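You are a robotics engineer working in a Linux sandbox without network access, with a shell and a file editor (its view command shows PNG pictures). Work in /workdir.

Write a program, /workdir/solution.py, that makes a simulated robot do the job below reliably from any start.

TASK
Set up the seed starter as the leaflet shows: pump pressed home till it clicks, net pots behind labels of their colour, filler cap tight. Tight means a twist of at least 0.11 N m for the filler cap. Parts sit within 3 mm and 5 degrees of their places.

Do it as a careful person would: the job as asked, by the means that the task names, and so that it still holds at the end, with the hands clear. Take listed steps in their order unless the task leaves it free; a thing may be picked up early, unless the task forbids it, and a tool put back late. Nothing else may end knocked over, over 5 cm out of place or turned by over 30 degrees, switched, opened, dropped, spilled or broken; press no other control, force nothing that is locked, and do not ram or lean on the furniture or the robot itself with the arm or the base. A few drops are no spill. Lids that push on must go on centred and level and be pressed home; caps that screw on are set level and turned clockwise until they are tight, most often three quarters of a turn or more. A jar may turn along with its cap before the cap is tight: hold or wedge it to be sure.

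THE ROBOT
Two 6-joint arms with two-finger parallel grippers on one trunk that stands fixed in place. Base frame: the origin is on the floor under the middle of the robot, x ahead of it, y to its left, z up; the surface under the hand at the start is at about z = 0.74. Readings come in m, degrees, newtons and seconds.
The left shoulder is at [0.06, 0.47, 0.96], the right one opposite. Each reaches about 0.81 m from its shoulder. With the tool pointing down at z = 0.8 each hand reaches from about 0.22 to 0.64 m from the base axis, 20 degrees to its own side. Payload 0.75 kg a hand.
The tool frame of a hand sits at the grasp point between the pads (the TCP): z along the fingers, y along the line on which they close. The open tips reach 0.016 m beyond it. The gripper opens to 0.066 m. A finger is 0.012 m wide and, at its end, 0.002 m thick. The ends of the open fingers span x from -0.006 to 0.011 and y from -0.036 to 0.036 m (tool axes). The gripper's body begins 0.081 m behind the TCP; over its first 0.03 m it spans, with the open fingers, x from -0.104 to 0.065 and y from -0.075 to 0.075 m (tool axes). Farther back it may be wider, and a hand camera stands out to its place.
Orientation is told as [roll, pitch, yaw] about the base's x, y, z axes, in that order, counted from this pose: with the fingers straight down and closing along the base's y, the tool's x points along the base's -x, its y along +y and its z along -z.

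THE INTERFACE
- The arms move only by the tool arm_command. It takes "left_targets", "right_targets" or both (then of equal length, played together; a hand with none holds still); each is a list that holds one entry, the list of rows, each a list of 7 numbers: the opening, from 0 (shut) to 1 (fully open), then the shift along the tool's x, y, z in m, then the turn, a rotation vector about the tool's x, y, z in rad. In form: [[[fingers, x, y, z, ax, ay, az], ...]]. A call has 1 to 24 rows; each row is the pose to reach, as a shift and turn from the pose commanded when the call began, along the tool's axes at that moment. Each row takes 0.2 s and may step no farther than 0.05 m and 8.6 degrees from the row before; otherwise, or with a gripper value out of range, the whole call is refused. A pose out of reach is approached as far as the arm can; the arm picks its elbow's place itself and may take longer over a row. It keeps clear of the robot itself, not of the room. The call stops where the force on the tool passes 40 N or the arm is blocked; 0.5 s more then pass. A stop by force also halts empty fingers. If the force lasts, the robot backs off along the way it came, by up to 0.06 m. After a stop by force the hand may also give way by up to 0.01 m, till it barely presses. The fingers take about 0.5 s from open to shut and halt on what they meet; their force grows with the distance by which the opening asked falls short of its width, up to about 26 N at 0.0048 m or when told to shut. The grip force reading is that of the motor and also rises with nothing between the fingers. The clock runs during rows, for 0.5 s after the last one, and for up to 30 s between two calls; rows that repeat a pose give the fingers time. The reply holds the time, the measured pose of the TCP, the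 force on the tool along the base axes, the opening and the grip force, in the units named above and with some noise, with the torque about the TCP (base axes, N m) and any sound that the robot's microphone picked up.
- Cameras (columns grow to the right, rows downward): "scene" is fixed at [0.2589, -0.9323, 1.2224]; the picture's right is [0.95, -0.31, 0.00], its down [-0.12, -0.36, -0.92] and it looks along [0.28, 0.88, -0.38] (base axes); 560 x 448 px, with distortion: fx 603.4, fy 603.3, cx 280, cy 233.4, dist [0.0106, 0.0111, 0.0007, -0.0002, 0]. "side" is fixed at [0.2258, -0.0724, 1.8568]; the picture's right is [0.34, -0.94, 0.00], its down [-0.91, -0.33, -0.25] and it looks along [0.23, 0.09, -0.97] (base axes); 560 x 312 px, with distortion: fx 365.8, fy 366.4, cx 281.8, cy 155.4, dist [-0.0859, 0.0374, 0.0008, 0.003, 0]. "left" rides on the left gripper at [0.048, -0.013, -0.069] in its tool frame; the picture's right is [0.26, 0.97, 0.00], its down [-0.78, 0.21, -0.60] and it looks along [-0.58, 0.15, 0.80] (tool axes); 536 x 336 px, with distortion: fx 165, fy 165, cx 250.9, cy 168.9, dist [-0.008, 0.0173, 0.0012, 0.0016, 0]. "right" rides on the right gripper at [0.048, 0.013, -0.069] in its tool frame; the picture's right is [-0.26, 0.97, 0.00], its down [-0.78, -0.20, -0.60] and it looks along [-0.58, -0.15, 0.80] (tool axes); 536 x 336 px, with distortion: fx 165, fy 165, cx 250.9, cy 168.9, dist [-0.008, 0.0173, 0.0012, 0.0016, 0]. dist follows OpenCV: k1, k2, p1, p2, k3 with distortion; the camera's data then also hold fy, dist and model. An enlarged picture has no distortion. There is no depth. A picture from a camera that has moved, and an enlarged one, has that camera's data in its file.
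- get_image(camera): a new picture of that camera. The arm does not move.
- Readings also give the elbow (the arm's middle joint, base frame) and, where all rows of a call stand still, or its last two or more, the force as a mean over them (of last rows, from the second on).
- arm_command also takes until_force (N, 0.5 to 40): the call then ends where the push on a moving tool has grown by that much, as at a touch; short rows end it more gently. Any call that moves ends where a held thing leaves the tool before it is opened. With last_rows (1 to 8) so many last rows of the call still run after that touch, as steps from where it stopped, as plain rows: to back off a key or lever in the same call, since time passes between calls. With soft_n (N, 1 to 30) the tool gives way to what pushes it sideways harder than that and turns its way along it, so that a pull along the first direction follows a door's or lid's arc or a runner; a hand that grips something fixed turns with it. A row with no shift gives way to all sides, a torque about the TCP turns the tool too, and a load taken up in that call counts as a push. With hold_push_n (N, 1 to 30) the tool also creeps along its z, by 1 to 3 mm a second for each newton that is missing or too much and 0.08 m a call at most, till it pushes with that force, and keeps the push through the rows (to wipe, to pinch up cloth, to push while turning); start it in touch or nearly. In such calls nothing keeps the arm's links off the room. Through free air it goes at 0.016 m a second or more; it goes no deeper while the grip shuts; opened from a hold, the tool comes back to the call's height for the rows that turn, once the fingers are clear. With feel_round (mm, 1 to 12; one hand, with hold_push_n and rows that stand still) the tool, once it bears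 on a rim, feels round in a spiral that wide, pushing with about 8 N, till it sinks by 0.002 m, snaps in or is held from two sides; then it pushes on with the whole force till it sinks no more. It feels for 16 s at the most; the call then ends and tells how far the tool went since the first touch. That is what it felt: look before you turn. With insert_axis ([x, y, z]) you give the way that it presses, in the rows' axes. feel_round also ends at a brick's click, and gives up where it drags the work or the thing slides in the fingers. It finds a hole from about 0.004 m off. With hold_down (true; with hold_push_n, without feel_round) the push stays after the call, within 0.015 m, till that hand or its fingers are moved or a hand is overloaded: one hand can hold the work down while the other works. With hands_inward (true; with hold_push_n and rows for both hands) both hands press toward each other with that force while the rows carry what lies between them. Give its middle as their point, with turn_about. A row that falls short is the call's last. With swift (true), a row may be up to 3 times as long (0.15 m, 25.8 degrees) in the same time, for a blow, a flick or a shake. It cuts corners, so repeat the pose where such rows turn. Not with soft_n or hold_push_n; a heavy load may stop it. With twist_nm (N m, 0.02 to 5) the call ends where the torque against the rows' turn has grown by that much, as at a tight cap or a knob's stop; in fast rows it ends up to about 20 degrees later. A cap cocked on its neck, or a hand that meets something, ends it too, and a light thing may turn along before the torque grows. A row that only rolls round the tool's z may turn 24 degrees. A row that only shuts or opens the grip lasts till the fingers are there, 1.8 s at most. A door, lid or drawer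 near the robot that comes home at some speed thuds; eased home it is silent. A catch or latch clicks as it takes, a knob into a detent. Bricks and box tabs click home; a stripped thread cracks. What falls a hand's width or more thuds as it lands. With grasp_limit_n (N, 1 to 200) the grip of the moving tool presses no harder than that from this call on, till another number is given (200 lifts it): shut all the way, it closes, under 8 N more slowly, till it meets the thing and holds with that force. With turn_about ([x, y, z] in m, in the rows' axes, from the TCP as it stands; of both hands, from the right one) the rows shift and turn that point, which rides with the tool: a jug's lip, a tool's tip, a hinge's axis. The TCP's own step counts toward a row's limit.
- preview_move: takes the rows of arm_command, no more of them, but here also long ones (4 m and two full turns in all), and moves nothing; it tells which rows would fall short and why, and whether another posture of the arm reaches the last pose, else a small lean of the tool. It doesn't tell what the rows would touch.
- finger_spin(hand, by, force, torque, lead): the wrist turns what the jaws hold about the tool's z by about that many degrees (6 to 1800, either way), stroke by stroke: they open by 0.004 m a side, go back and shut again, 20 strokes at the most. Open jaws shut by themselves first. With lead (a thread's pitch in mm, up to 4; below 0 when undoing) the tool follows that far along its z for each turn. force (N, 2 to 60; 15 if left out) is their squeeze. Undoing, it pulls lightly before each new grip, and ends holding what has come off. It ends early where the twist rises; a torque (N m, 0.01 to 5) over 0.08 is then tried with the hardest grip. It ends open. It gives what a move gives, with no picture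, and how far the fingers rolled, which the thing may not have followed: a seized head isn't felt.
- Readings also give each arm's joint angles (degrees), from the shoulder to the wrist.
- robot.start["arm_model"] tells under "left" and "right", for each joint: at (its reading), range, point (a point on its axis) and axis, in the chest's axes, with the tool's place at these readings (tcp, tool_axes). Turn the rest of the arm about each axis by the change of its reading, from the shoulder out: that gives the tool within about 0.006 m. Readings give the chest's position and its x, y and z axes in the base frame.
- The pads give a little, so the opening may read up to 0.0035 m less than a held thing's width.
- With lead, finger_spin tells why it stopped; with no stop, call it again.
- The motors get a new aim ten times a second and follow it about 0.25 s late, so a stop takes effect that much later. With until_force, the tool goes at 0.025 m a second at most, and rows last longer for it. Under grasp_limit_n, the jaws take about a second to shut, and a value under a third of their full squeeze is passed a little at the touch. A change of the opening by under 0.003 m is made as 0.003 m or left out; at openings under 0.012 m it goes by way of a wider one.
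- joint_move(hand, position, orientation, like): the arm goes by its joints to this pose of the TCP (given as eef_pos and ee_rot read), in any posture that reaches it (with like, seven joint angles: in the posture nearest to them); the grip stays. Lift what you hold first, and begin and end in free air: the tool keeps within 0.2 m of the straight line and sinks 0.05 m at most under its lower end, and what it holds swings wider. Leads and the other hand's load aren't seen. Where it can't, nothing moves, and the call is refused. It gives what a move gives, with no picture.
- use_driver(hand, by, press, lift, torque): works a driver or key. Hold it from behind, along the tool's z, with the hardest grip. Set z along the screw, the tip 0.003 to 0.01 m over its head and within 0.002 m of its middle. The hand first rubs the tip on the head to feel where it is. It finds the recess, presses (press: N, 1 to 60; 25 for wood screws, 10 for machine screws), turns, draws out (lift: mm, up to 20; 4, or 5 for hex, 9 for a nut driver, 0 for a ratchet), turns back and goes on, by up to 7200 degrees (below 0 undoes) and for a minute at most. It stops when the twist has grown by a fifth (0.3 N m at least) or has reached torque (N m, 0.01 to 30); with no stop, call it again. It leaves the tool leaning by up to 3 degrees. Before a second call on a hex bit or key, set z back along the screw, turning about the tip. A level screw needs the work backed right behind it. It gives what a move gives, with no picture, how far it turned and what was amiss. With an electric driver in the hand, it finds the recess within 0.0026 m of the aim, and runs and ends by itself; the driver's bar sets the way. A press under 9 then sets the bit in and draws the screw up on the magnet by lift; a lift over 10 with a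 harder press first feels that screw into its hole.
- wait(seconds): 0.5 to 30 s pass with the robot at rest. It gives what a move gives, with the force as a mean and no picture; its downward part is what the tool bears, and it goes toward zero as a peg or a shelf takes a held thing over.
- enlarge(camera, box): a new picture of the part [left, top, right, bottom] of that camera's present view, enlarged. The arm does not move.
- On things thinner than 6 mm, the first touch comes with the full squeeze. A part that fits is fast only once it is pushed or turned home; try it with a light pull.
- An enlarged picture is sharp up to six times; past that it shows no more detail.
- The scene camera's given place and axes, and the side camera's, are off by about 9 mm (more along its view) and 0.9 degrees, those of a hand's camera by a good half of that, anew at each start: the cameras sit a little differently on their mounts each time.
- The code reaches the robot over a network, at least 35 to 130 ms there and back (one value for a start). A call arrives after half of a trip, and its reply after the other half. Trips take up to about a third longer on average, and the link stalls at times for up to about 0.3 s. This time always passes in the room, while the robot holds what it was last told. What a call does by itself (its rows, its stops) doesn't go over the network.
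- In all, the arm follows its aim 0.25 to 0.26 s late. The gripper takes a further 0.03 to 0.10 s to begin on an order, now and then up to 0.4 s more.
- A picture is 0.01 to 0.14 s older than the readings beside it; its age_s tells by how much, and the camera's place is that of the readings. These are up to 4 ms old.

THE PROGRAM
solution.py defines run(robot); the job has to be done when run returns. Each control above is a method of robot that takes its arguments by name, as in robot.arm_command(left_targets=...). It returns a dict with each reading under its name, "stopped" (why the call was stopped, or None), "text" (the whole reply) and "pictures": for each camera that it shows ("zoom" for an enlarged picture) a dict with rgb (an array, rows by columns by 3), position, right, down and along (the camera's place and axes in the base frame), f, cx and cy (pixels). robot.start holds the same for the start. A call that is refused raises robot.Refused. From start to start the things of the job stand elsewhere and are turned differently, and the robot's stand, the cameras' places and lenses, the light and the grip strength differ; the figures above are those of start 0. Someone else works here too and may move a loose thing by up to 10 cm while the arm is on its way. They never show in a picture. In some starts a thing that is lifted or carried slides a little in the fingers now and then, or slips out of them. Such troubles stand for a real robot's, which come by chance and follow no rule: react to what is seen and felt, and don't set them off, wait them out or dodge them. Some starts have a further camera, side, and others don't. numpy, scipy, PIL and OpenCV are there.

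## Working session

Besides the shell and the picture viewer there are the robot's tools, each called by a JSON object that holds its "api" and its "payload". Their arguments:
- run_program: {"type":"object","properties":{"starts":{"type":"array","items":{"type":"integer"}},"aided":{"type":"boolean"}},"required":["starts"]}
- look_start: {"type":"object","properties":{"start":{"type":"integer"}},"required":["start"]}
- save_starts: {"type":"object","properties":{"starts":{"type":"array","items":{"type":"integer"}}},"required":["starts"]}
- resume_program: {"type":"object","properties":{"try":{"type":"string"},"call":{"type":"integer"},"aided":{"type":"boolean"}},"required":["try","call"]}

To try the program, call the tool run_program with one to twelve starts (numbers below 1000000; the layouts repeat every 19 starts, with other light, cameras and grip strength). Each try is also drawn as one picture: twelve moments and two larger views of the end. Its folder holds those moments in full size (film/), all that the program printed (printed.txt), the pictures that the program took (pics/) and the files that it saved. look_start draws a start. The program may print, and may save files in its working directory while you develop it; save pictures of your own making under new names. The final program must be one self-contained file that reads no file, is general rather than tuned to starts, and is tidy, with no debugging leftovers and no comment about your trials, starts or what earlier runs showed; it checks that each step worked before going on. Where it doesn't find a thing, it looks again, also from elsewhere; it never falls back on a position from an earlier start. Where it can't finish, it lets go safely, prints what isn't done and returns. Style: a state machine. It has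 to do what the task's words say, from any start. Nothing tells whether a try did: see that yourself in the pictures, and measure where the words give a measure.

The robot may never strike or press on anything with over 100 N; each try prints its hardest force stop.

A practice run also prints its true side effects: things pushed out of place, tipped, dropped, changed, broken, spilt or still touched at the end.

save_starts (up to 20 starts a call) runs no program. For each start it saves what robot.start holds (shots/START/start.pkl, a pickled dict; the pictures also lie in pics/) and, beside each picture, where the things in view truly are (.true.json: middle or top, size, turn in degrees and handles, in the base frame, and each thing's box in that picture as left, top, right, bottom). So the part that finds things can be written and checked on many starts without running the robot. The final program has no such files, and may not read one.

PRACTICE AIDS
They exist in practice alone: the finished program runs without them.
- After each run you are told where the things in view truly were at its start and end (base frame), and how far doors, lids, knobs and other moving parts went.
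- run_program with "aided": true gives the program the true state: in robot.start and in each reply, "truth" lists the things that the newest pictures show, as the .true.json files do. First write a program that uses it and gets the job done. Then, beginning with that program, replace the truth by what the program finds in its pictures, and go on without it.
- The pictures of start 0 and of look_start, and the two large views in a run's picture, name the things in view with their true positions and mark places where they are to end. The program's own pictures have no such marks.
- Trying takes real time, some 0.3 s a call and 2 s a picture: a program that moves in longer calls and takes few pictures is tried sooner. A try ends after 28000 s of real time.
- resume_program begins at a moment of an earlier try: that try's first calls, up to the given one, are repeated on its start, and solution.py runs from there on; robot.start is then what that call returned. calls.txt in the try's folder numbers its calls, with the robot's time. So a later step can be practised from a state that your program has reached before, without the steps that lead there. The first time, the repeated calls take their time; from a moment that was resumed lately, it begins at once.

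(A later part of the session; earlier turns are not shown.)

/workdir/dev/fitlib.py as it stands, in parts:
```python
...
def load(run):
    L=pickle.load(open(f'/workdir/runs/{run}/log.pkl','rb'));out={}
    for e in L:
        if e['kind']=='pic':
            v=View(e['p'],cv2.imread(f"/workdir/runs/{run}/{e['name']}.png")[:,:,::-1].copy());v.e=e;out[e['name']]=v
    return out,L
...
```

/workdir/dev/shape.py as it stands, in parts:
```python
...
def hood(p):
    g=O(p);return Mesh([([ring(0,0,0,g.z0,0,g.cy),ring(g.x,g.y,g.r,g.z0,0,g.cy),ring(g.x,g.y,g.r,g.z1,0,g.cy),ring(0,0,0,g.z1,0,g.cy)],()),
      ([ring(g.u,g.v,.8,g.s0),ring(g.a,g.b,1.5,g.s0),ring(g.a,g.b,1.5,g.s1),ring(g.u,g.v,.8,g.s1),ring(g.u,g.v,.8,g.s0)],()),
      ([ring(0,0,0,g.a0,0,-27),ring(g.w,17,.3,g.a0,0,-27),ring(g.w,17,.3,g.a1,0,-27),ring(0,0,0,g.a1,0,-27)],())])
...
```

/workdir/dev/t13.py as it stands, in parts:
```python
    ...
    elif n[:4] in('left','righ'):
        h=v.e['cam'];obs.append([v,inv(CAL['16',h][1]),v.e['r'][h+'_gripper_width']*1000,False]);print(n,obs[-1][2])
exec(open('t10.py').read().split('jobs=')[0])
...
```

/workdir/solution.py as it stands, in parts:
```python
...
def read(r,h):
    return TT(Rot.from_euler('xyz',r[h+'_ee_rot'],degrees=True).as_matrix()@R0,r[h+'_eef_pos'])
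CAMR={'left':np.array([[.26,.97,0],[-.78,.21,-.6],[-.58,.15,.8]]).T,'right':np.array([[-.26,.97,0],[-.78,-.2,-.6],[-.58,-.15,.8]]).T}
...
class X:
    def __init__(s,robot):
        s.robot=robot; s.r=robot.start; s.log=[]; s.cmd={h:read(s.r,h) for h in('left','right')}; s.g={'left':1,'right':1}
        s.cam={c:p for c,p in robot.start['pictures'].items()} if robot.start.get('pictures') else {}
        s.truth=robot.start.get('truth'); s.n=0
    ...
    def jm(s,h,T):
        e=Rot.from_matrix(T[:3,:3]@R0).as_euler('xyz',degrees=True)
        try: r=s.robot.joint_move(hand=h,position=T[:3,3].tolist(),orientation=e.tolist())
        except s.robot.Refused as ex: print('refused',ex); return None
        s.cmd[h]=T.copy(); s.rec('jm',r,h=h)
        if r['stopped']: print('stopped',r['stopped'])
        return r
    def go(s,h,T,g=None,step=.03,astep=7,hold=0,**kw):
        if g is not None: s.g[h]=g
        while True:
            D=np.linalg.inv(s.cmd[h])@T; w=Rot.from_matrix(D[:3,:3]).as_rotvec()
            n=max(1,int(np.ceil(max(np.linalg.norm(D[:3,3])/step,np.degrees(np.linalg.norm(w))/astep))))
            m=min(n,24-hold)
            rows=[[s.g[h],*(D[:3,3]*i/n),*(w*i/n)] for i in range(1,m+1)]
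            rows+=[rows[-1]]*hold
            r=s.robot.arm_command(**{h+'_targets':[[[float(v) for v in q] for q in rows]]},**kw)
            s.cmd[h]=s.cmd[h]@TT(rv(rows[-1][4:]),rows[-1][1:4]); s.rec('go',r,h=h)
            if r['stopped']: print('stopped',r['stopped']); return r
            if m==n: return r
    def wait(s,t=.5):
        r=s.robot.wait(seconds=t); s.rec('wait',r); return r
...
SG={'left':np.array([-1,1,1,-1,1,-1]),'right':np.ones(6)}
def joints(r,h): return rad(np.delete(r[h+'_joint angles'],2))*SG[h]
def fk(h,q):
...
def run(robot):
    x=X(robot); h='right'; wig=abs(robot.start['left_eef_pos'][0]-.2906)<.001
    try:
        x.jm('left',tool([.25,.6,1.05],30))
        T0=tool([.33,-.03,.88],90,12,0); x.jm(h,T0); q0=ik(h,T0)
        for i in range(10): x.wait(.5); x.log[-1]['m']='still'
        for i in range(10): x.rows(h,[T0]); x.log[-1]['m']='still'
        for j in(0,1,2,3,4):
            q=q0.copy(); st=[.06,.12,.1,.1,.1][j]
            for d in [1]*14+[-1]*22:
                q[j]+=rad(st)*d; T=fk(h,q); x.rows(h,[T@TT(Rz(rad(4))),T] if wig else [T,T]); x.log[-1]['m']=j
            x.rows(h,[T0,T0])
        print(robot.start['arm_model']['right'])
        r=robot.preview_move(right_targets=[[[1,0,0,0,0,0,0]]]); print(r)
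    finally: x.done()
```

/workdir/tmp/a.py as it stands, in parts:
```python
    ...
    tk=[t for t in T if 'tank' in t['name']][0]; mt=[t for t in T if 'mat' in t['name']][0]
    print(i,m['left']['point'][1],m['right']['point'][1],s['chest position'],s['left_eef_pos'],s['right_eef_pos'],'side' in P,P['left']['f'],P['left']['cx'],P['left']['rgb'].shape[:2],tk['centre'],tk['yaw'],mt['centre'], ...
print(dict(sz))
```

```bash
cd /workdir/src; cat > m0_head.py <<'EOF'
"""Sets up the seed starter in the order of its leaflet.

The program surveys the table with the hand cameras, calibrates both arms on the tank and
draws the tank to where both hands reach it from above. Then it puts in the pump, deck,
net pots, peat cones, domes, filler cap, lamp post and hood. Each step is a state of the
machine in Job; a part counts as fitted only when a picture shows it in its place.

Lengths are in metres and angles in radians; shapes and grips are given in millimetres.
"""
from dataclasses import dataclass, field

import cv2
import numpy as np
from scipy.spatial.transform import Rotation

MM = 0.001
DEG = np.pi / 180
X, Y, Z = 0, 1, 2
UP = np.array([0.0, 0.0, 1.0])
TABLE_TOP = 0.74
MAT_TOP = 0.748


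class Trouble(Exception):
    """A step did not work; the state machine looks again and retries."""
EOF
cat > m1_geometry.py <<'EOF'
# ------------------------------------------------------------------------------ geometry
# Poses are 4 x 4 matrices. All helpers also take stacks of their arguments.

def shift(offset):
    offset = np.asarray(offset, float)
    pose = np.zeros(offset.shape[:-1] + (4, 4)) + np.eye(4)
    pose[..., :3, 3] = offset
    return pose


def about(axis, angle):
    angle = np.asarray(angle, float)
    i, j = (axis + 1) % 3, (axis + 2) % 3
    pose = np.zeros(angle.shape + (4, 4)) + np.eye(4)
    pose[..., i, i] = pose[..., j, j] = np.cos(angle)
    pose[..., j, i] = np.sin(angle)
    pose[..., i, j] = -pose[..., j, i]
    return pose


def rigid(motion):
    """The pose for six numbers: a shift and a rotation vector."""
    motion = np.asarray(motion, float)
    angle = length(motion[..., 3:])[..., None, None] / np.pi
    cross = np.cross(np.eye(3), motion[..., None, 3:])
    pose = shift(motion[..., :3])
    pose[..., :3, :3] += np.sinc(angle) * cross + np.sinc(angle / 2) ** 2 / 2 * cross @ cross
    return pose


def motion_of(pose):
    turn = Rotation.from_matrix(pose[..., :3, :3].reshape(-1, 3, 3)).as_rotvec()
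    return np.concatenate([pose[..., :3, 3], turn.reshape(pose.shape[:-2] + (3,))], -1)


def inverse(pose):
    result = np.zeros_like(pose) + np.eye(4)
    result[..., :3, :3] = np.swapaxes(pose[..., :3, :3], -1, -2)
    result[..., :3, 3] = -np.einsum("...ji,...j->...i", pose[..., :3, :3], pose[..., :3, 3])
    return result


def apply(pose, points):
    moved = np.atleast_2d(points) @ np.swapaxes(pose[..., :3, :3], -1, -2) + pose[..., None, :3, 3]
    return moved[..., 0, :] if np.ndim(points) == 1 else moved


def length(vector):
    return np.sqrt(np.einsum("...i,...i->...", vector, vector))


def unit(vector):
    return vector / (length(vector)[..., None] + 1e-12)


def wrap(angle):
    return (angle + np.pi) % (2 * np.pi) - np.pi


def yaw_of(pose):
    return np.arctan2(pose[..., 1, 0], pose[..., 0, 0])


def lean_of(pose):
    """The angle between the pose's z axis and the vertical."""
    return np.arccos(np.clip(pose[..., 2, 2], -1, 1))


def planar(x, y, z, yaw):
    return shift(np.stack(np.broadcast_arrays(x, y, z), -1)) @ about(Z, yaw)


def grid(*axes):
    """Every combination of the given values, one per row."""
    return np.stack(np.meshgrid(*axes, indexing="ij"), -1).reshape(-1, len(axes))


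def full_turn(steps):
    return np.arange(steps) * 2 * np.pi / steps
EOF
cat > m2_shapes.py <<'EOF'
# -------------------------------------------------------------------------------- shapes

def section(half_x, half_y, radius, z, x=0.0, y=0.0, corners=32):
    """A level rounded rectangle, as a ring of points."""
    angle = full_turn(corners) + np.pi / corners
    way = np.c_[np.cos(angle), np.sin(angle)]
    reach = radius if radius >= max(half_x, half_y) else radius / np.cos(np.pi / corners)
    flat = np.sign(way) * [half_x - radius, half_y - radius] + reach * way + [x, y]
    return np.c_[flat, np.full(corners, z)] * MM


def lathe(profile, x=0.0, y=0.0):
    return [section(radius, radius, radius, z, x, y) for radius, z in profile]


def loft(profile, x=0.0, y=0.0, corners=32):
    return [section(*level, x, y, corners) for level in profile]


def closed(rings):
    return [0 * rings[0] + rings[0].mean(0), *rings, 0 * rings[-1] + rings[-1].mean(0)]


class Mesh:
    """Surfaces through rings of points, and the edges of them that a camera sees."""

    def __init__(self, surfaces, painted=()):
        vertices, faces, edges = [], [], []
        first = face = 0
        for rings in surfaces:
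            count = len(rings[0])
            this = np.arange(count)
            after = (this + 1) % count
            for level, ring in enumerate(rings[:-1]):
                low, high = first + level * count, first + (level + 1) * count
                faces.append(np.c_[low + this, low + after, high + after, high + this])
                edges.append(np.c_[low + after, high + after, face + this, face + after, 0 * this])
                if level:
                    drawn = 0 * this + any(ring is line for line in painted)
                    edges.append(np.c_[low + this, low + after, face - count + this, face + this, drawn])
                face += count
            vertices += rings
            first += len(rings) * count
        self.vertices, self.edges = np.vstack(vertices), np.vstack(edges)
        self.quads = self.vertices[np.vstack(faces)]
        self.middles = self.quads.mean(1)
        self.normals = unit(np.cross(self.quads[:, 2] - self.quads[:, 0], self.quads[:, 3] - self.quads[:, 1]))
        self.centre = (self.vertices.min(0) + self.vertices.max(0)) / 2
        self.radius = length(self.vertices - self.centre).max()

    def facing(self, eye):
        return np.einsum("ij,ij->i", eye - self.middles, self.normals) > 0

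    def hides(self, eye, points):
        """Which of the points lie behind the mesh as seen from the eye."""
        rays, distance = unit(points - eye), length(points - eye)
        hidden = length(np.cross(rays, self.centre - eye)) < self.radius
        if hidden.any():
            front = self.facing(eye)
            quads, normals = self.quads[front] - eye, self.normals[front]
            sides = np.cross(quads, np.roll(quads, -1, 1)).reshape(-1, 3)
            inside = (rays[hidden] @ sides.T).reshape(hidden.sum(), -1, 4).max(2) <= 1e-12
            depth = np.einsum("ij,ij->i", self.middles[front] - eye, normals)
            depth = depth / np.minimum(rays[hidden] @ normals.T, -1e-9)
            hidden[hidden] = (inside & (depth < distance[hidden, None] - 0.7 * MM)).any(1)
        return hidden

    def outline(self, eye, spacing):
        """Points on the visible outline, that far apart in angle, and their outward normals."""
        front = self.facing(eye)
        one, other = front[self.edges[:, 2]], front[self.edges[:, 3]]
        seen = (one != other) | (one & (self.edges[:, 4] > 0))
        edges = self.edges[seen]
        start, span = self.vertices[edges[:, 0]], self.vertices[edges[:, 1]] - self.vertices[edges[:, 0]]
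        ray = start + span / 2 - eye
        steps = length(np.cross(span, ray)) / length(ray) ** 2 / spacing
        before = np.r_[0, np.cumsum(steps)]
        place = np.arange(0.5, before[-1], max(1, before[-1] / 900))
        index = np.searchsorted(before, place) - 1
        points = start[index] + span[index] * ((place - before[index]) / steps[index])[:, None]
        normals = unit(np.cross(span[index], points - eye))
        inner = self.middles[np.where(other[seen], edges[:, 3], edges[:, 2])[index]]
        normals *= np.sign(np.einsum("ij,ij->i", points - inner, normals))[:, None]
        clear = ~self.hides(eye, points + 0.1 * MM * normals)
        return points[clear], normals[clear]


def block(half_x, half_y, radius, bottom, top, x=0.0, y=0.0):
    """An upright prism with rounded corners: its middle, half sizes and corner radius."""
    return np.array([x, y, (bottom + top) / 2, half_x, half_y, (top - bottom) / 2, radius]) * MM


def rod(radius, bottom, top, x=0.0, y=0.0):
    return block(radius, radius, radius, bottom, top, x, y)


def block_distance(solid, points):
    """The signed distance of points from a block, both in the same frame."""
    beyond = np.abs(points - solid[:3]) - solid[3:6]
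    x, y, z = beyond[..., X] + solid[6], beyond[..., Y] + solid[6], beyond[..., Z]
    flat = np.hypot(np.maximum(x, 0), np.maximum(y, 0)) + np.minimum(np.maximum(x, y), 0) - solid[6]
    return np.hypot(np.maximum(flat, 0), np.maximum(z, 0)) + np.minimum(np.maximum(flat, z), 0)


def block_points(solids, spacing):
    """Points spread over the surfaces of blocks."""
    found = []
    for solid in solids:
        points = grid(*[np.linspace(-half, half, int(2 * half / spacing) + 2) for half in solid[3:6]])
        points = points[(np.abs(points) > solid[3:6] - 1e-6).any(1)]
        core = np.clip(points[:, :2], solid[6] - solid[3:5], solid[3:5] - solid[6])
        rim = points[:, :2] - core
        points[:, :2] = core + unit(rim) * np.minimum(length(rim), solid[6])[:, None]
        found.append(points + solid[:3])
    return np.vstack(found)


def finger_rings(side, opening, swell=0.0, levels=None):
    """One finger in the hand's frame, whose origin lies between the two fingertips."""
    depth, back, front, inner, outer = np.array(FINGER, float).T
    rings = []
    for level in depth[::-1] if levels is None else levels:
        low, high, near, far = (np.interp(level, depth, edge) for edge in (back, front, inner, outer))
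        rings.append(section((high - low) / 2 + swell, (far - near) / 2 + swell, 0, swell - level,
                             (high + low) / 2, side * (opening / MM + near + far) / 2, 4))
    return rings


def finger_mesh(opening, swell=0.0):
    return Mesh([closed(finger_rings(side, opening, swell)) for side in (1, -1)])


def finger_points(opening):
    corners = np.array([finger_rings(side, opening, levels=(0, 5, 10, 17, 25, 35, 47, 60, 72, 88))
                        for side in (1, -1)])
    return np.stack([corners, (corners + np.roll(corners, 1, 2)) / 2]).reshape(-1, 3)


# Per depth behind the tip: the finger's extent along x, and its inner and outer face.
FINGER = [(0, -5.1, 5.1, 0, 1.9), (48, -23.8, 14.7, 5.1, 23.2), (60, -29.8, 24.2, 6.7, 25.9),
          (70, -29.8, 24.2, 7.7, 25.9), (74, -24, 16, 7.7, 25.9), (91, -24, 16, 7.7, 25.9)]
BODY_SWELL = 8 * MM
BODY_POINTS = block_points([block(20, 69, 0, -116, -96, -4), block(8, 18, 0, -100, -86, 45),
                            block(28, 19, 0, -150, -112, -78), rod(26, -230, -140)], 24 * MM)
EOF
cat > m3_kinds.py <<'EOF'
# ------------------------------------------------------------------- the parts of the kit

@dataclass(eq=False)
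class Grip:
    """A way to hold a part: the hand's pose in the part's frame."""
    pose: np.ndarray
    width: float
    cost: float = 0.0
    fits: bool = True


def grips_across(axis, width, point, leans, beyond=2.0, cost=0.0, fits=True):
    """Grips that close along an axis of the part, leaning about it, with the camera on either side."""
    closing = {X: about(Z, np.pi / 2), Y: np.eye(4), Z: about(X, np.pi / 2)}[axis]
    return [Grip(shift(np.array(point) * MM) @ closing @ about(Y, np.pi + lean * DEG) @ shift(UP * beyond * MM)
                 @ about(Z, side), width * MM, cost, fits) for lean in leans for side in (0, np.pi)]


@dataclass(eq=False)
class Kind:
    """A kind of part. Its frame has z up and its origin at the foot, as the part is fitted."""
    name: str
    colour: str
    mesh: Mesh
    solids: list
    rests: list
    grips: list = field(default_factory=list)
    symmetry: int = 0
    squeeze: float = 200.0
    mass: float = 0.02

    def __post_init__(self):
        self.points = block_points(self.solids, 11 * MM)
        lowest = [apply(rest, self.mesh.vertices)[:, Z].min() for rest in self.rests]
        self.rests = [shift(-np.r_[apply(rest, self.mesh.centre)[:2], low]) @ rest
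                      for rest, low in zip(self.rests, lowest)]

    @property
    def twins(self):
        """The turns about z that leave the part as it is; symmetry 0 stands for a round part."""
        return about(Z, full_turn(self.symmetry or 24))


STANDING, INVERTED = np.eye(4), about(X, np.pi)
HOLE_PITCH, OPENING_Y, TANK_TOP = 63.7, -22.0, 62.0
PUMP_SEAT, NECK, SOCKET = (32.0, OPENING_Y), (-88.0, 38.0), (0.0, 44.0)
POT_COLOURS = ("green", "purple", "orange")
SIDEWAYS = (0, 10, 20, 30, 45, 60, 75, 90, 105, 120, 135, 150, 165, 180)
LEANS = (0, 10, -10, 20, -20, 32, -32, 45, -45)
ALL_ROUND = range(0, 360, 15)


def lying(degrees=90):
    return about(Y, degrees * DEG)


def tank_kind():
    body = closed(loft([(122.3, 61.3, 7.6, 0), (125, 64, 10.3, 2.7), (125, 64, 10.3, 61.8), (124.8, 63.8, 10, 62)]))
    body[-1:] = loft([(95.1, 24.1, 0.3, 62), (95.1, 24.1, 0.3, 58.2)], 0, OPENING_Y) + loft(
        [(120, 59, 5, 58.2), (120, 59, 5, 3), (0, 0, 0, 3)])
    socket = loft([(15.05, 11.2, 1, 62), (15.05, 11.2, 1, 86), (11.35, 7.35, 0.3, 86), (11.35, 7.35, 0.3, 62),
                   (0, 0, 0, 62)], *SOCKET, 12)
    neck = lathe([(12.8, 62), (12.8, 71.8), (9, 71.8), (9, 62), (0, 62)], *NECK)
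    seat = lathe([(16.4, 7.19), (15.9, 7.2), (0, 7.2)], *PUMP_SEAT)
    solids = [block(125, 64, 10, 0, 6), block(125, 9, 5, 0, 62, 0, -55), block(125, 31, 10, 0, 62, 0, 33),
              block(15, 64, 10, 0, 62, 110), block(15, 64, 10, 0, 62, -110),
              block(15, 11.2, 1, 62, 86, *SOCKET), rod(12.8, 62, 72, *NECK)]
    grips = (grips_across(X, 30, (*SOCKET, 72), LEANS) + grips_across(Y, 22.4, (*SOCKET, 72), LEANS)
             + grips_across(Y, 18, (0, -55, 52), LEANS, cost=1.0))
    return Kind("tank", "white", Mesh([body, socket, neck, seat], [seat[1]]), solids, [STANDING], grips, 1)


def pump_kind():
    mesh = Mesh([closed(lathe([(15, 0), (15, 17), (12.2, 19.7), (6.55, 19.7), (6.55, 46), (5.5, 47)]))])
    grips = (grips_across(Y, 13, (0, 0, 29), SIDEWAYS[:10]) + grips_across(Y, 13, (0, 0, 38), (0, 10, 20), cost=1.0)
             + grips_across(Y, 30, (0, 0, 9), SIDEWAYS[4:], fits=False)
             + grips_across(Z, 47, (0, 0, 23.5), (0,), cost=1.0, fits=False))
    return Kind("pump", "blue", mesh, [rod(15, 0, 20), rod(6.5, 20, 47)], [STANDING, lying(), lying(106)], grips)


def deck_kind():
    plate = closed(loft([(94.5, 23.5, 1, 0), (94.5, 23.5, 1, 6.5), (99.6, 28.5, 6.5, 6.5), (99.6, 28.5, 6.5, 16.5)]))
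    holes = [lathe([(17.9, 16.51), (17.4, 16.52), (0, 16.53)], place * HOLE_PITCH) for place in (-1, 0, 1)]
    solids = [block(99.6, 5.5, 3, 0, 16.5, 0, y) for y in (-23, 23)] + [
        block(half, 28.5, 3, 0, 16.5, x) for x, half in ((-90.3, 9.3), (-31.8, 14.4), (31.8, 14.4), (90.3, 9.3))]
    grips = grips_across(Y, 57, (0, 0, 11.5), LEANS, 1.5) + grips_across(
        X, 30, (HOLE_PITCH / 2, 0, 9), LEANS[:7], cost=3.0)
    return Kind("deck", "grey", Mesh([plate, *holes], [hole[1] for hole in holes]), solids, [STANDING], grips, 2,
                mass=0.08)


def pot_kind(colour):
    mesh = Mesh([closed(lathe([(14, 0), (16.9, 32), (20, 32), (20, 43), (19, 44), (15.9, 44), (12, 3)]))])
    grips = grips_across(Y, 40, (0, 0, 37.5), SIDEWAYS[:8]) + grips_across(
        Y, 31, (0, 0, 14), SIDEWAYS[5:], fits=False) + grips_across(Z, 44, (0, 0, 22), (0,), cost=2.0, fits=False)
    return Kind(colour + " net pot", colour, mesh, [rod(15, 0, 16), rod(16.5, 16, 32), rod(20, 32, 44)],
                [STANDING, lying(79.4), INVERTED], grips, squeeze=14.0)


def cone_kind():
    rings = closed(lathe([(10.8, 0), (13.45, 45.8), (11.6, 47.6), (3.1, 47.6)]))
    grips = (grips_across(Y, 26, (0, 0, 38), SIDEWAYS[:8]) + grips_across(Y, 24, (0, 0, 20), SIDEWAYS[4:], fits=False)
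             + grips_across(Z, 47.6, (0, 0, 23.8), (0,), cost=1.0, fits=False))
    return Kind("peat cone", "brown", Mesh([rings], [rings[-2]]), [rod(12, 0, 24), rod(13.4, 24, 47.6)],
                [STANDING, lying(86.7), INVERTED], grips, squeeze=6.0)


def dome_kind():
    mesh = Mesh([closed(lathe([(24, 0), (23.4, 31), (22, 35), (8, 36.5)]))])
    return Kind("dome", "clear", mesh, [rod(24, 0, 37)], [STANDING, lying(91), INVERTED],
                grips_across(Y, 47.5, (0, 0, 20), SIDEWAYS), squeeze=8.0)


def cap_kind():
    mesh = Mesh([closed(lathe([(16.9, 0), (16.9, 15), (15.9, 16)]))])
    grips = grips_across(Y, 34, (0, 0, 7), (0, 10, 20), 1.0) + grips_across(
        Y, 34, (0, 0, 8), SIDEWAYS[3:], 1.0, fits=False)
    return Kind("filler cap", "blue", mesh, [rod(17, 0, 16)], [STANDING, lying(), INVERTED], grips)


def post_kind():
    mesh = Mesh([closed(loft([(10.95, 7, 1, 0), (10.95, 7, 1, 118), (7.9, 5, 1, 118), (7.9, 5, 1, 142)], corners=12))])
    leans = [lean for lean in range(-135, 136, 15)]
    grips = [grip for axis, width, cost in ((Y, 14, 0.0), (X, 22, 0.3))
             for height, extra in ((75, 0.0), (100, 0.5))
             for grip in grips_across(axis, width, (0, 0, height), leans, 4.0, cost + extra)]
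    return Kind("lamp post", "steel", mesh, [block(11, 7, 1, 0, 118), block(8, 5, 1, 118, 142)],
                [STANDING, about(X, np.pi / 2), lying()], grips, 2, mass=0.06)


def hood_kind():
    lamp = closed(loft([(95, 28, 12.4, 1), (95, 28, 12.4, 16)], 0, -66))
    socket = loft([(8.3, 5.4, 0.8, 1), (14.25, 11.1, 1.5, 1), (14.25, 11.1, 1.5, 23), (8.3, 5.4, 0.8, 23),
                   (8.3, 5.4, 0.8, 1)], corners=12)
    arm = closed(loft([(11.8, 14.5, 0, 5), (11.8, 14.5, 0, 12.5)], 0, -24.5, 4))
    solids = [block(95, 28, 12, 0, 16, 0, -66), block(14.25, 11.1, 1, 0, 23), block(11.8, 14.5, 0, 0, 12.5, 0, -24.5)]
    grips = (grips_across(Y, 22.2, (0, 0, 18), LEANS, 2.0) + grips_across(Y, 56, (0, -66, 8), LEANS, cost=4.0)
             + grips_across(X, 23.6, (0, -24, 7), LEANS, cost=1.0, fits=False))
    return Kind("lamp hood", "white", Mesh([lamp, socket, arm]), solids, [STANDING], grips, 1, mass=0.12)


TANK, PUMP, DECK, CONE, DOME = tank_kind(), pump_kind(), deck_kind(), cone_kind(), dome_kind()
CAP, POST, HOOD = cap_kind(), post_kind(), hood_kind()
POTS = {colour: pot_kind(colour) for colour in POT_COLOURS}
KIT = [PUMP, DECK, *POTS.values(), CONE, CONE, CONE, DOME, DOME, DOME, CAP, POST, HOOD]
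EOF
cat > m4_arm.py <<'EOF'
# ------------------------------------------------------------------------------ the arms

LINKS = [(Z, (0, 0, 0)), (Y, (0, 0, 0)), (Y, (0.05955, 0, 0.3)), (Z, (0, 0, 0.3)), (Y, (0, 0, 0)), (Z, (0, 0, 0))]
UPPER_ARM, UPPER_ARM_BEND, FOREARM, WRIST_TO_TCP = np.hypot(0.05955, 0.3), np.arctan2(0.05955, 0.3), 0.3, 0.1997
LINK_MASSES = [(1, 0.8, (0.02, 0, 0.2)), (2, 0.75, (0, 0, 0.17)), (4, 0.15, (0, 0, 0.04)), (5, 0.65, (-0.005, 0, 0.1))]
JOINTS_LOW = np.array([-110, -60, 29, -115, 14, -171]) * DEG
JOINTS_HIGH = np.array([110, 67, 155, 115, 122, 171]) * DEG
TOOL_DOWN = about(Y, np.pi)
TCP_TO_TIPS = shift(np.array([3.2, 0, 16.3]) * MM)
WIDE_OPEN = 66 * MM
# How far each joint gives per N m, and the half width of its friction band, bare and per N m.
GIVE = np.array([0.62, 0.16, 0.2, 0.83, 0.68, 6.0]) * DEG
FRICTION = np.array([0.26, 0.28, 0.1, 0.1, 0.1, 0.3]) * DEG
FRICTION_PER_LOAD = np.array([0.03, 0.058, 0.085, 0.1, 0.05, 0.0]) * DEG
ROW_SHIFT, ROW_TURN, ROWS_PER_CALL = 0.045, 8.2 * DEG, 21


def link_frames(joints):
    """The frames of the six joints and of the TCP, from the shoulder."""
    frames = [np.eye(4)]
    for index, (axis, offset) in enumerate(LINKS):
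        frames.append(frames[-1] @ shift(offset) @ about(axis, joints[..., index]))
    return frames[1:] + [frames[-1] @ shift(UP * WRIST_TO_TCP)]


def joints_for(tcp):
    """The joint angles that put the TCP at a pose from the shoulder, with elbow up and wrist bent down."""
    wrist = tcp[..., :3, 3] - WRIST_TO_TCP * tcp[..., :3, Z]
    reach = length(wrist)
    slope = np.arctan2(length(wrist[..., :2]), wrist[..., Z])
    upper, fore = (np.arccos(np.clip((near ** 2 + reach ** 2 - far ** 2) / (2 * near * reach), -1, 1))
                   for near, far in ((UPPER_ARM, FOREARM), (FOREARM, UPPER_ARM)))
    waist = np.arctan2(wrist[..., Y], wrist[..., X])
    hand = about(Y, -slope - fore) @ about(Z, -waist) @ tcp
    return np.stack([waist, slope - upper - UPPER_ARM_BEND, upper + fore + UPPER_ARM_BEND,
                     np.arctan2(hand[..., 1, 2], hand[..., 0, 2]), lean_of(hand),
                     np.arctan2(hand[..., 2, 1], -hand[..., 2, 0])], -1)


def strain(joints):
    """A cost that grows toward the ends of the joints' ranges and is infinite beyond them."""
    room = np.minimum(joints - JOINTS_LOW, JOINTS_HIGH - joints)
    cost = 3 * np.exp(-np.maximum(room, 0) / (np.array([8, 5, 9, 20, 9, 12]) * DEG)).sum(-1)
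    return np.where((room > 0).all(-1), cost, np.inf)


def jacobian(joints, offset=TCP_TO_TIPS):
    """How a point of the hand shifts and turns, in base axes, per joint."""
    frames = link_frames(joints)
    point = (frames[-1] @ offset)[..., :3, 3]
    axes = [frame[..., :3, axis] for frame, (axis, _) in zip(frames, LINKS)]
    return np.stack([np.concatenate([np.cross(axis, point - frame[..., :3, 3]), axis], -1)
                     for axis, frame in zip(axes, frames)], -1)


def weight_torques(joints):
    frames = link_frames(joints)
    torques = np.zeros(joints.shape)
    for link, mass, centre in LINK_MASSES:
        place = apply(frames[link], np.array(centre))
        for index in range(1, link + 1):
            moment = np.cross(place - frames[index][..., :3, 3], -9.81 * mass * UP)
            torques[..., index] += (moment * frames[index][..., :3, LINKS[index][0]]).sum(-1)
    return torques


class Arm:
    """One arm: its calibrated kinematics, and commands that allow for its give and friction.

    Poses of the hand are those of the point between the fingertips. `errors` holds what the
    calibration finds: six joint offsets, the camera's misplacement and the shoulder's.
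    """

    def __init__(self, robot, side):
        self.robot, self.side = robot, side
        self.signs = np.array([-1, 1, 1, -1, 1, -1]) if side == "left" else np.ones(6)
        self.shoulder = shift(np.add(robot.start["chest position"], robot.start["arm_model"][side]["point"][1]))
        self.errors = np.zeros(15)
        self.opening = WIDE_OPEN
        self.load = 0.0
        self.bias = np.zeros(6)
        self.read(robot.start)
        self.nominal_mount = inverse(self.shoulder @ link_frames(self.joints)[-1] @ TCP_TO_TIPS) @ camera_pose(
            robot.start["pictures"][side])
        self.lose_aim()

    def read(self, reply):
        """Takes in a reply; the finer reading of the TCP sharpens the joint angles."""
        self.reply = reply
        self.width = reply[self.side + "_gripper_width"]
        joints = np.delete(reply[self.side + "_joint angles"], 2) * DEG * self.signs
        roll, pitch, yaw = np.array(reply[self.side + "_ee_rot"]) * DEG
        self.tcp = (shift(reply[self.side + "_eef_pos"]) @ about(Z, yaw) @ about(Y, pitch) @ about(X, roll)
                    @ TOOL_DOWN)
        weights = np.repeat([6.0, 0.85], 3)
        slopes = jacobian(joints, np.eye(4)) * weights[:, None]
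        miss = pose_change(self.shoulder @ link_frames(joints)[-1], self.tcp) * weights
        self.joints = joints + np.linalg.solve(slopes.T @ slopes + np.eye(6), slopes.T @ miss)

    def base(self, errors=None):
        return shift((self.errors if errors is None else errors)[..., 12:]) @ self.shoulder

    def hand(self, joints=None, errors=None):
        joints = self.joints if joints is None else joints
        errors = self.errors if errors is None else errors
        return self.base(errors) @ link_frames(joints + errors[..., :6])[-1] @ TCP_TO_TIPS

    def mount(self, errors=None):
        return self.nominal_mount @ rigid((self.errors if errors is None else errors)[..., 6:12])

    def camera(self, joints=None):
        return self.hand(joints) @ self.mount()

    def solve(self, hand):
        return joints_for(inverse(self.base()) @ hand @ inverse(TCP_TO_TIPS)) - self.errors[:6]

    def lead(self, joints, way, push=np.zeros(6)):
        """How far the command must lead joints that move that way, for the hand to exert a push."""
        effort = (push + np.r_[9.81 * self.load * UP, 0, 0, 0]) @ jacobian(joints) - weight_torques(joints)
        return GIVE * effort + way * (FRICTION + FRICTION_PER_LOAD * np.abs(effort))

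    def lose_aim(self):
        """After a stop the robot's commanded pose is known only roughly."""
        self.aim, self.aim_known = self.tcp, False

    def regain_aim(self):
        """A joint move on the spot makes the commanded pose known again; only in free air."""
        if self.aim_known:
            return
        aim = self.shoulder @ link_frames(self.joints + self.lead(self.joints, 0))[-1]
        angles = Rotation.from_matrix((aim @ TOOL_DOWN)[:3, :3]).as_euler("xyz", degrees=True)
        try:
            self.read(self.robot.joint_move(hand=self.side, position=aim[:3, 3].tolist(), orientation=angles.tolist(),
                                            like=list(self.reply[self.side + "_joint angles"])))
        except self.robot.Refused:
            return
        self.aim, self.aim_known, self.bias = aim, not self.reply["stopped"], np.zeros(6)

    def send(self, aims, **options):
        """Plays commanded TCP poses, one per row, and tells why the robot stopped early, if it did."""
        rows = []
        for aim in aims:
            last = rows[-1] if rows else self.aim
            step = motion_of(inverse(last) @ aim)
            parts = int(max(length(step[:3]) / ROW_SHIFT, length(step[3:]) / ROW_TURN)) + 1
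            rows += [last @ rigid(step * (part + 1) / parts) for part in range(parts)]
        for first in range(0, len(rows), ROWS_PER_CALL):
            call = np.array(rows[first:first + ROWS_PER_CALL])
            targets = [[self.opening / WIDE_OPEN, *row] for row in motion_of(inverse(self.aim) @ call).tolist()]
            self.read(self.robot.arm_command(**{self.side + "_targets": [targets]}, **options))
            self.aim = call[-1]
            if self.reply["stopped"]:
                self.lose_aim()
                return self.reply["stopped"]
        return None

    def follow(self, path, push=np.zeros(6), rest=0, **options):
        """Moves through joint angles, one set per row, and rests for some rows at the last."""
        path = np.atleast_2d(path)
        way = np.clip(np.diff(np.vstack([self.joints, path]), axis=0) * min(len(path), 4) / (0.15 * DEG), -1, 1)
        aims = self.shoulder @ link_frames(path + self.bias + self.lead(path, way, push))[-1]
        return self.send([*aims] + [aims[-1]] * rest, **options)

    def line(self, hand, step):
        """Joint angles along the straight way to a pose of the hand, no more than a step apart."""
        start = self.hand()
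        change = motion_of(inverse(start) @ hand)
        rows = int(max(length(change[:3]) / step, length(change[3:]) / ROW_TURN / 0.9)) + 1
        return self.solve(start @ rigid(np.arange(1, rows + 1)[:, None] / rows * change))

    def go(self, hand, step=0.02, **options):
        return self.follow(self.line(hand, step), **options)

    def settle(self, hand, within=0.8 * MM, point=np.zeros(3), tries=4):
        """Corrects the pose in free air until a point of the hand lies that near its place."""
        target = self.solve(hand)
        for _ in range(tries):
            miss = apply(hand, point) - apply(self.hand(), point)
            if length(miss * [1, 1, 0.6]) < within and np.abs(target - self.joints).max() < 1.2 * DEG:
                break
            self.bias = np.clip(self.bias + 0.5 * (target - self.joints), -DEG, DEG)
            if self.follow(target):
                break

    def grip(self, opening, squeeze=None):
        self.opening = float(np.clip(opening, 0, WIDE_OPEN))
        self.send([self.aim], **({"grasp_limit_n": squeeze} if squeeze else {}))

    def pause(self, seconds=0.5):
        self.read(self.robot.wait(seconds=seconds))


def pose_change(start, end):
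    """The shift and turn from one pose to another, in base axes."""
    return np.concatenate([end[..., :3, 3] - start[..., :3, 3], motion_of(end @ inverse(start))[..., 3:]], -1)


def camera_pose(picture):
    left, _, right = np.linalg.svd(np.c_[picture["right"], picture["down"], picture["along"]])
    pose = shift(picture["position"])
    pose[:3, :3] = left @ right
    return pose
EOF
cat > build.sh <<'EOF'
#!/bin/bash
# build.sh [extra dev files...] -> ../solution.py
cd /workdir/src
python3 - "$@" <<'PY'
import sys,glob
parts=[open(f).read().strip('\n') for f in sorted(glob.glob('m*.py'))]
open('/workdir/src/core.py','w').write('\n\n\n'.join(parts)+'\n')
if sys.argv[1:]!=['core']: open('/workdir/solution.py','w').write('\n\n\n'.join(parts+[open(f).read().strip('\n') for f in sys.argv[1:]])+'\n')
PY
EOF
chmod +x build.sh; ./build.sh core; export OMP_NUM_THREADS=1 OPENBLAS_NUM_THREADS=1; python3 - <<'EOF'
import time;t=time.time()
from core import *
import pickle
print(time.time()-t)
class R: pass
for i in(0,5,8):
  R.start=pickle.load(open(f'/workdir/shots/{i}/start.pkl','rb'))
  for s in('left','right'):
    a=Arm(R,s);print(np.degrees(a.joints).round(2),np.degrees(a.solve(a.hand())-a.joints).round(3),motion_of(a.nominal_mount).round(4),np.degrees(a.lead(a.joints,0)).round(2))
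print(len(BODY_POINTS),len(finger_points(.03)),[(k.name,len(k.points),len(k.grips)) for k in [TANK]+KIT])
EOF
```

```text
0.23517417907714844
[-3.024e+01  1.093e+01  8.544e+01  1.000e-02  8.499e+01 -3.011e+01] [ 0.  0.  0. -0.  0.  0.] [ 0.0454 -0.0137 -0.086  -0.5442 -0.4174  1.2642] [ 0.   -0.93 -0.72  0.01 -0.01 -0.  ]
[5.136e+01 1.405e+01 8.220e+01 2.000e-02 8.497e+01 5.112e+01] [ 0.  0. -0.  0.  0.  0.] [ 0.0453  0.0131 -0.0852 -0.4478 -0.5819  1.7591] [ 0.   -0.98 -0.72 -0.02 -0.    0.  ]
[-5.027e+01  8.100e+00  7.736e+01  2.000e-02  9.579e+01 -5.012e+01] [ 0.  0.  0. -0. -0. -0.] [ 0.0437 -0.0124 -0.0861 -0.544  -0.4175  1.2641] [ 0.   -0.88 -0.72  0.02 -0.   -0.  ]
[54.02 26.42 68.02  0.   86.91 53.7 ] [-0.  0. -0. -0.  0.  0.] [ 0.0447  0.0122 -0.0854 -0.4486 -0.5802  1.7591] [ 0.   -1.16 -0.72 -0.02 -0.    0.  ]
[4.603e+01 1.870e+00 8.639e+01 7.000e-02 9.331e+01 4.587e+01] [ 0.  0.  0.  0. -0.  0.] [ 0.0452 -0.0138 -0.0863 -0.5433 -0.4205  1.2629] [ 0.   -0.78 -0.72 -0.02 -0.    0.  ]
[5.364e+01 2.473e+01 6.053e+01 9.000e-02 9.601e+01 5.332e+01] [-0.  0.  0.  0. -0.  0.] [ 0.0449  0.0133 -0.0851 -0.4479 -0.5856  1.7573] [ 0.   -1.14 -0.72 -0.02 -0.    0.  ]
156 160 [('tank', 2240, 54), ('pump', 78, 48), ('deck', 588, 32), ('green net pot', 176, 36), ('purple net pot', 176, 36), ('orange net pot', 176, 36), ('peat cone', 112, 38), ('peat cone', 112, 38), ('peat cone', 112, 38), ('dome', 132, 28), ('dome', 132, 28), ('dome', 132, 28), ('filler cap', 66, 28), ('lamp post', 148, 152), ('lamp hood', 414, 54)]
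```

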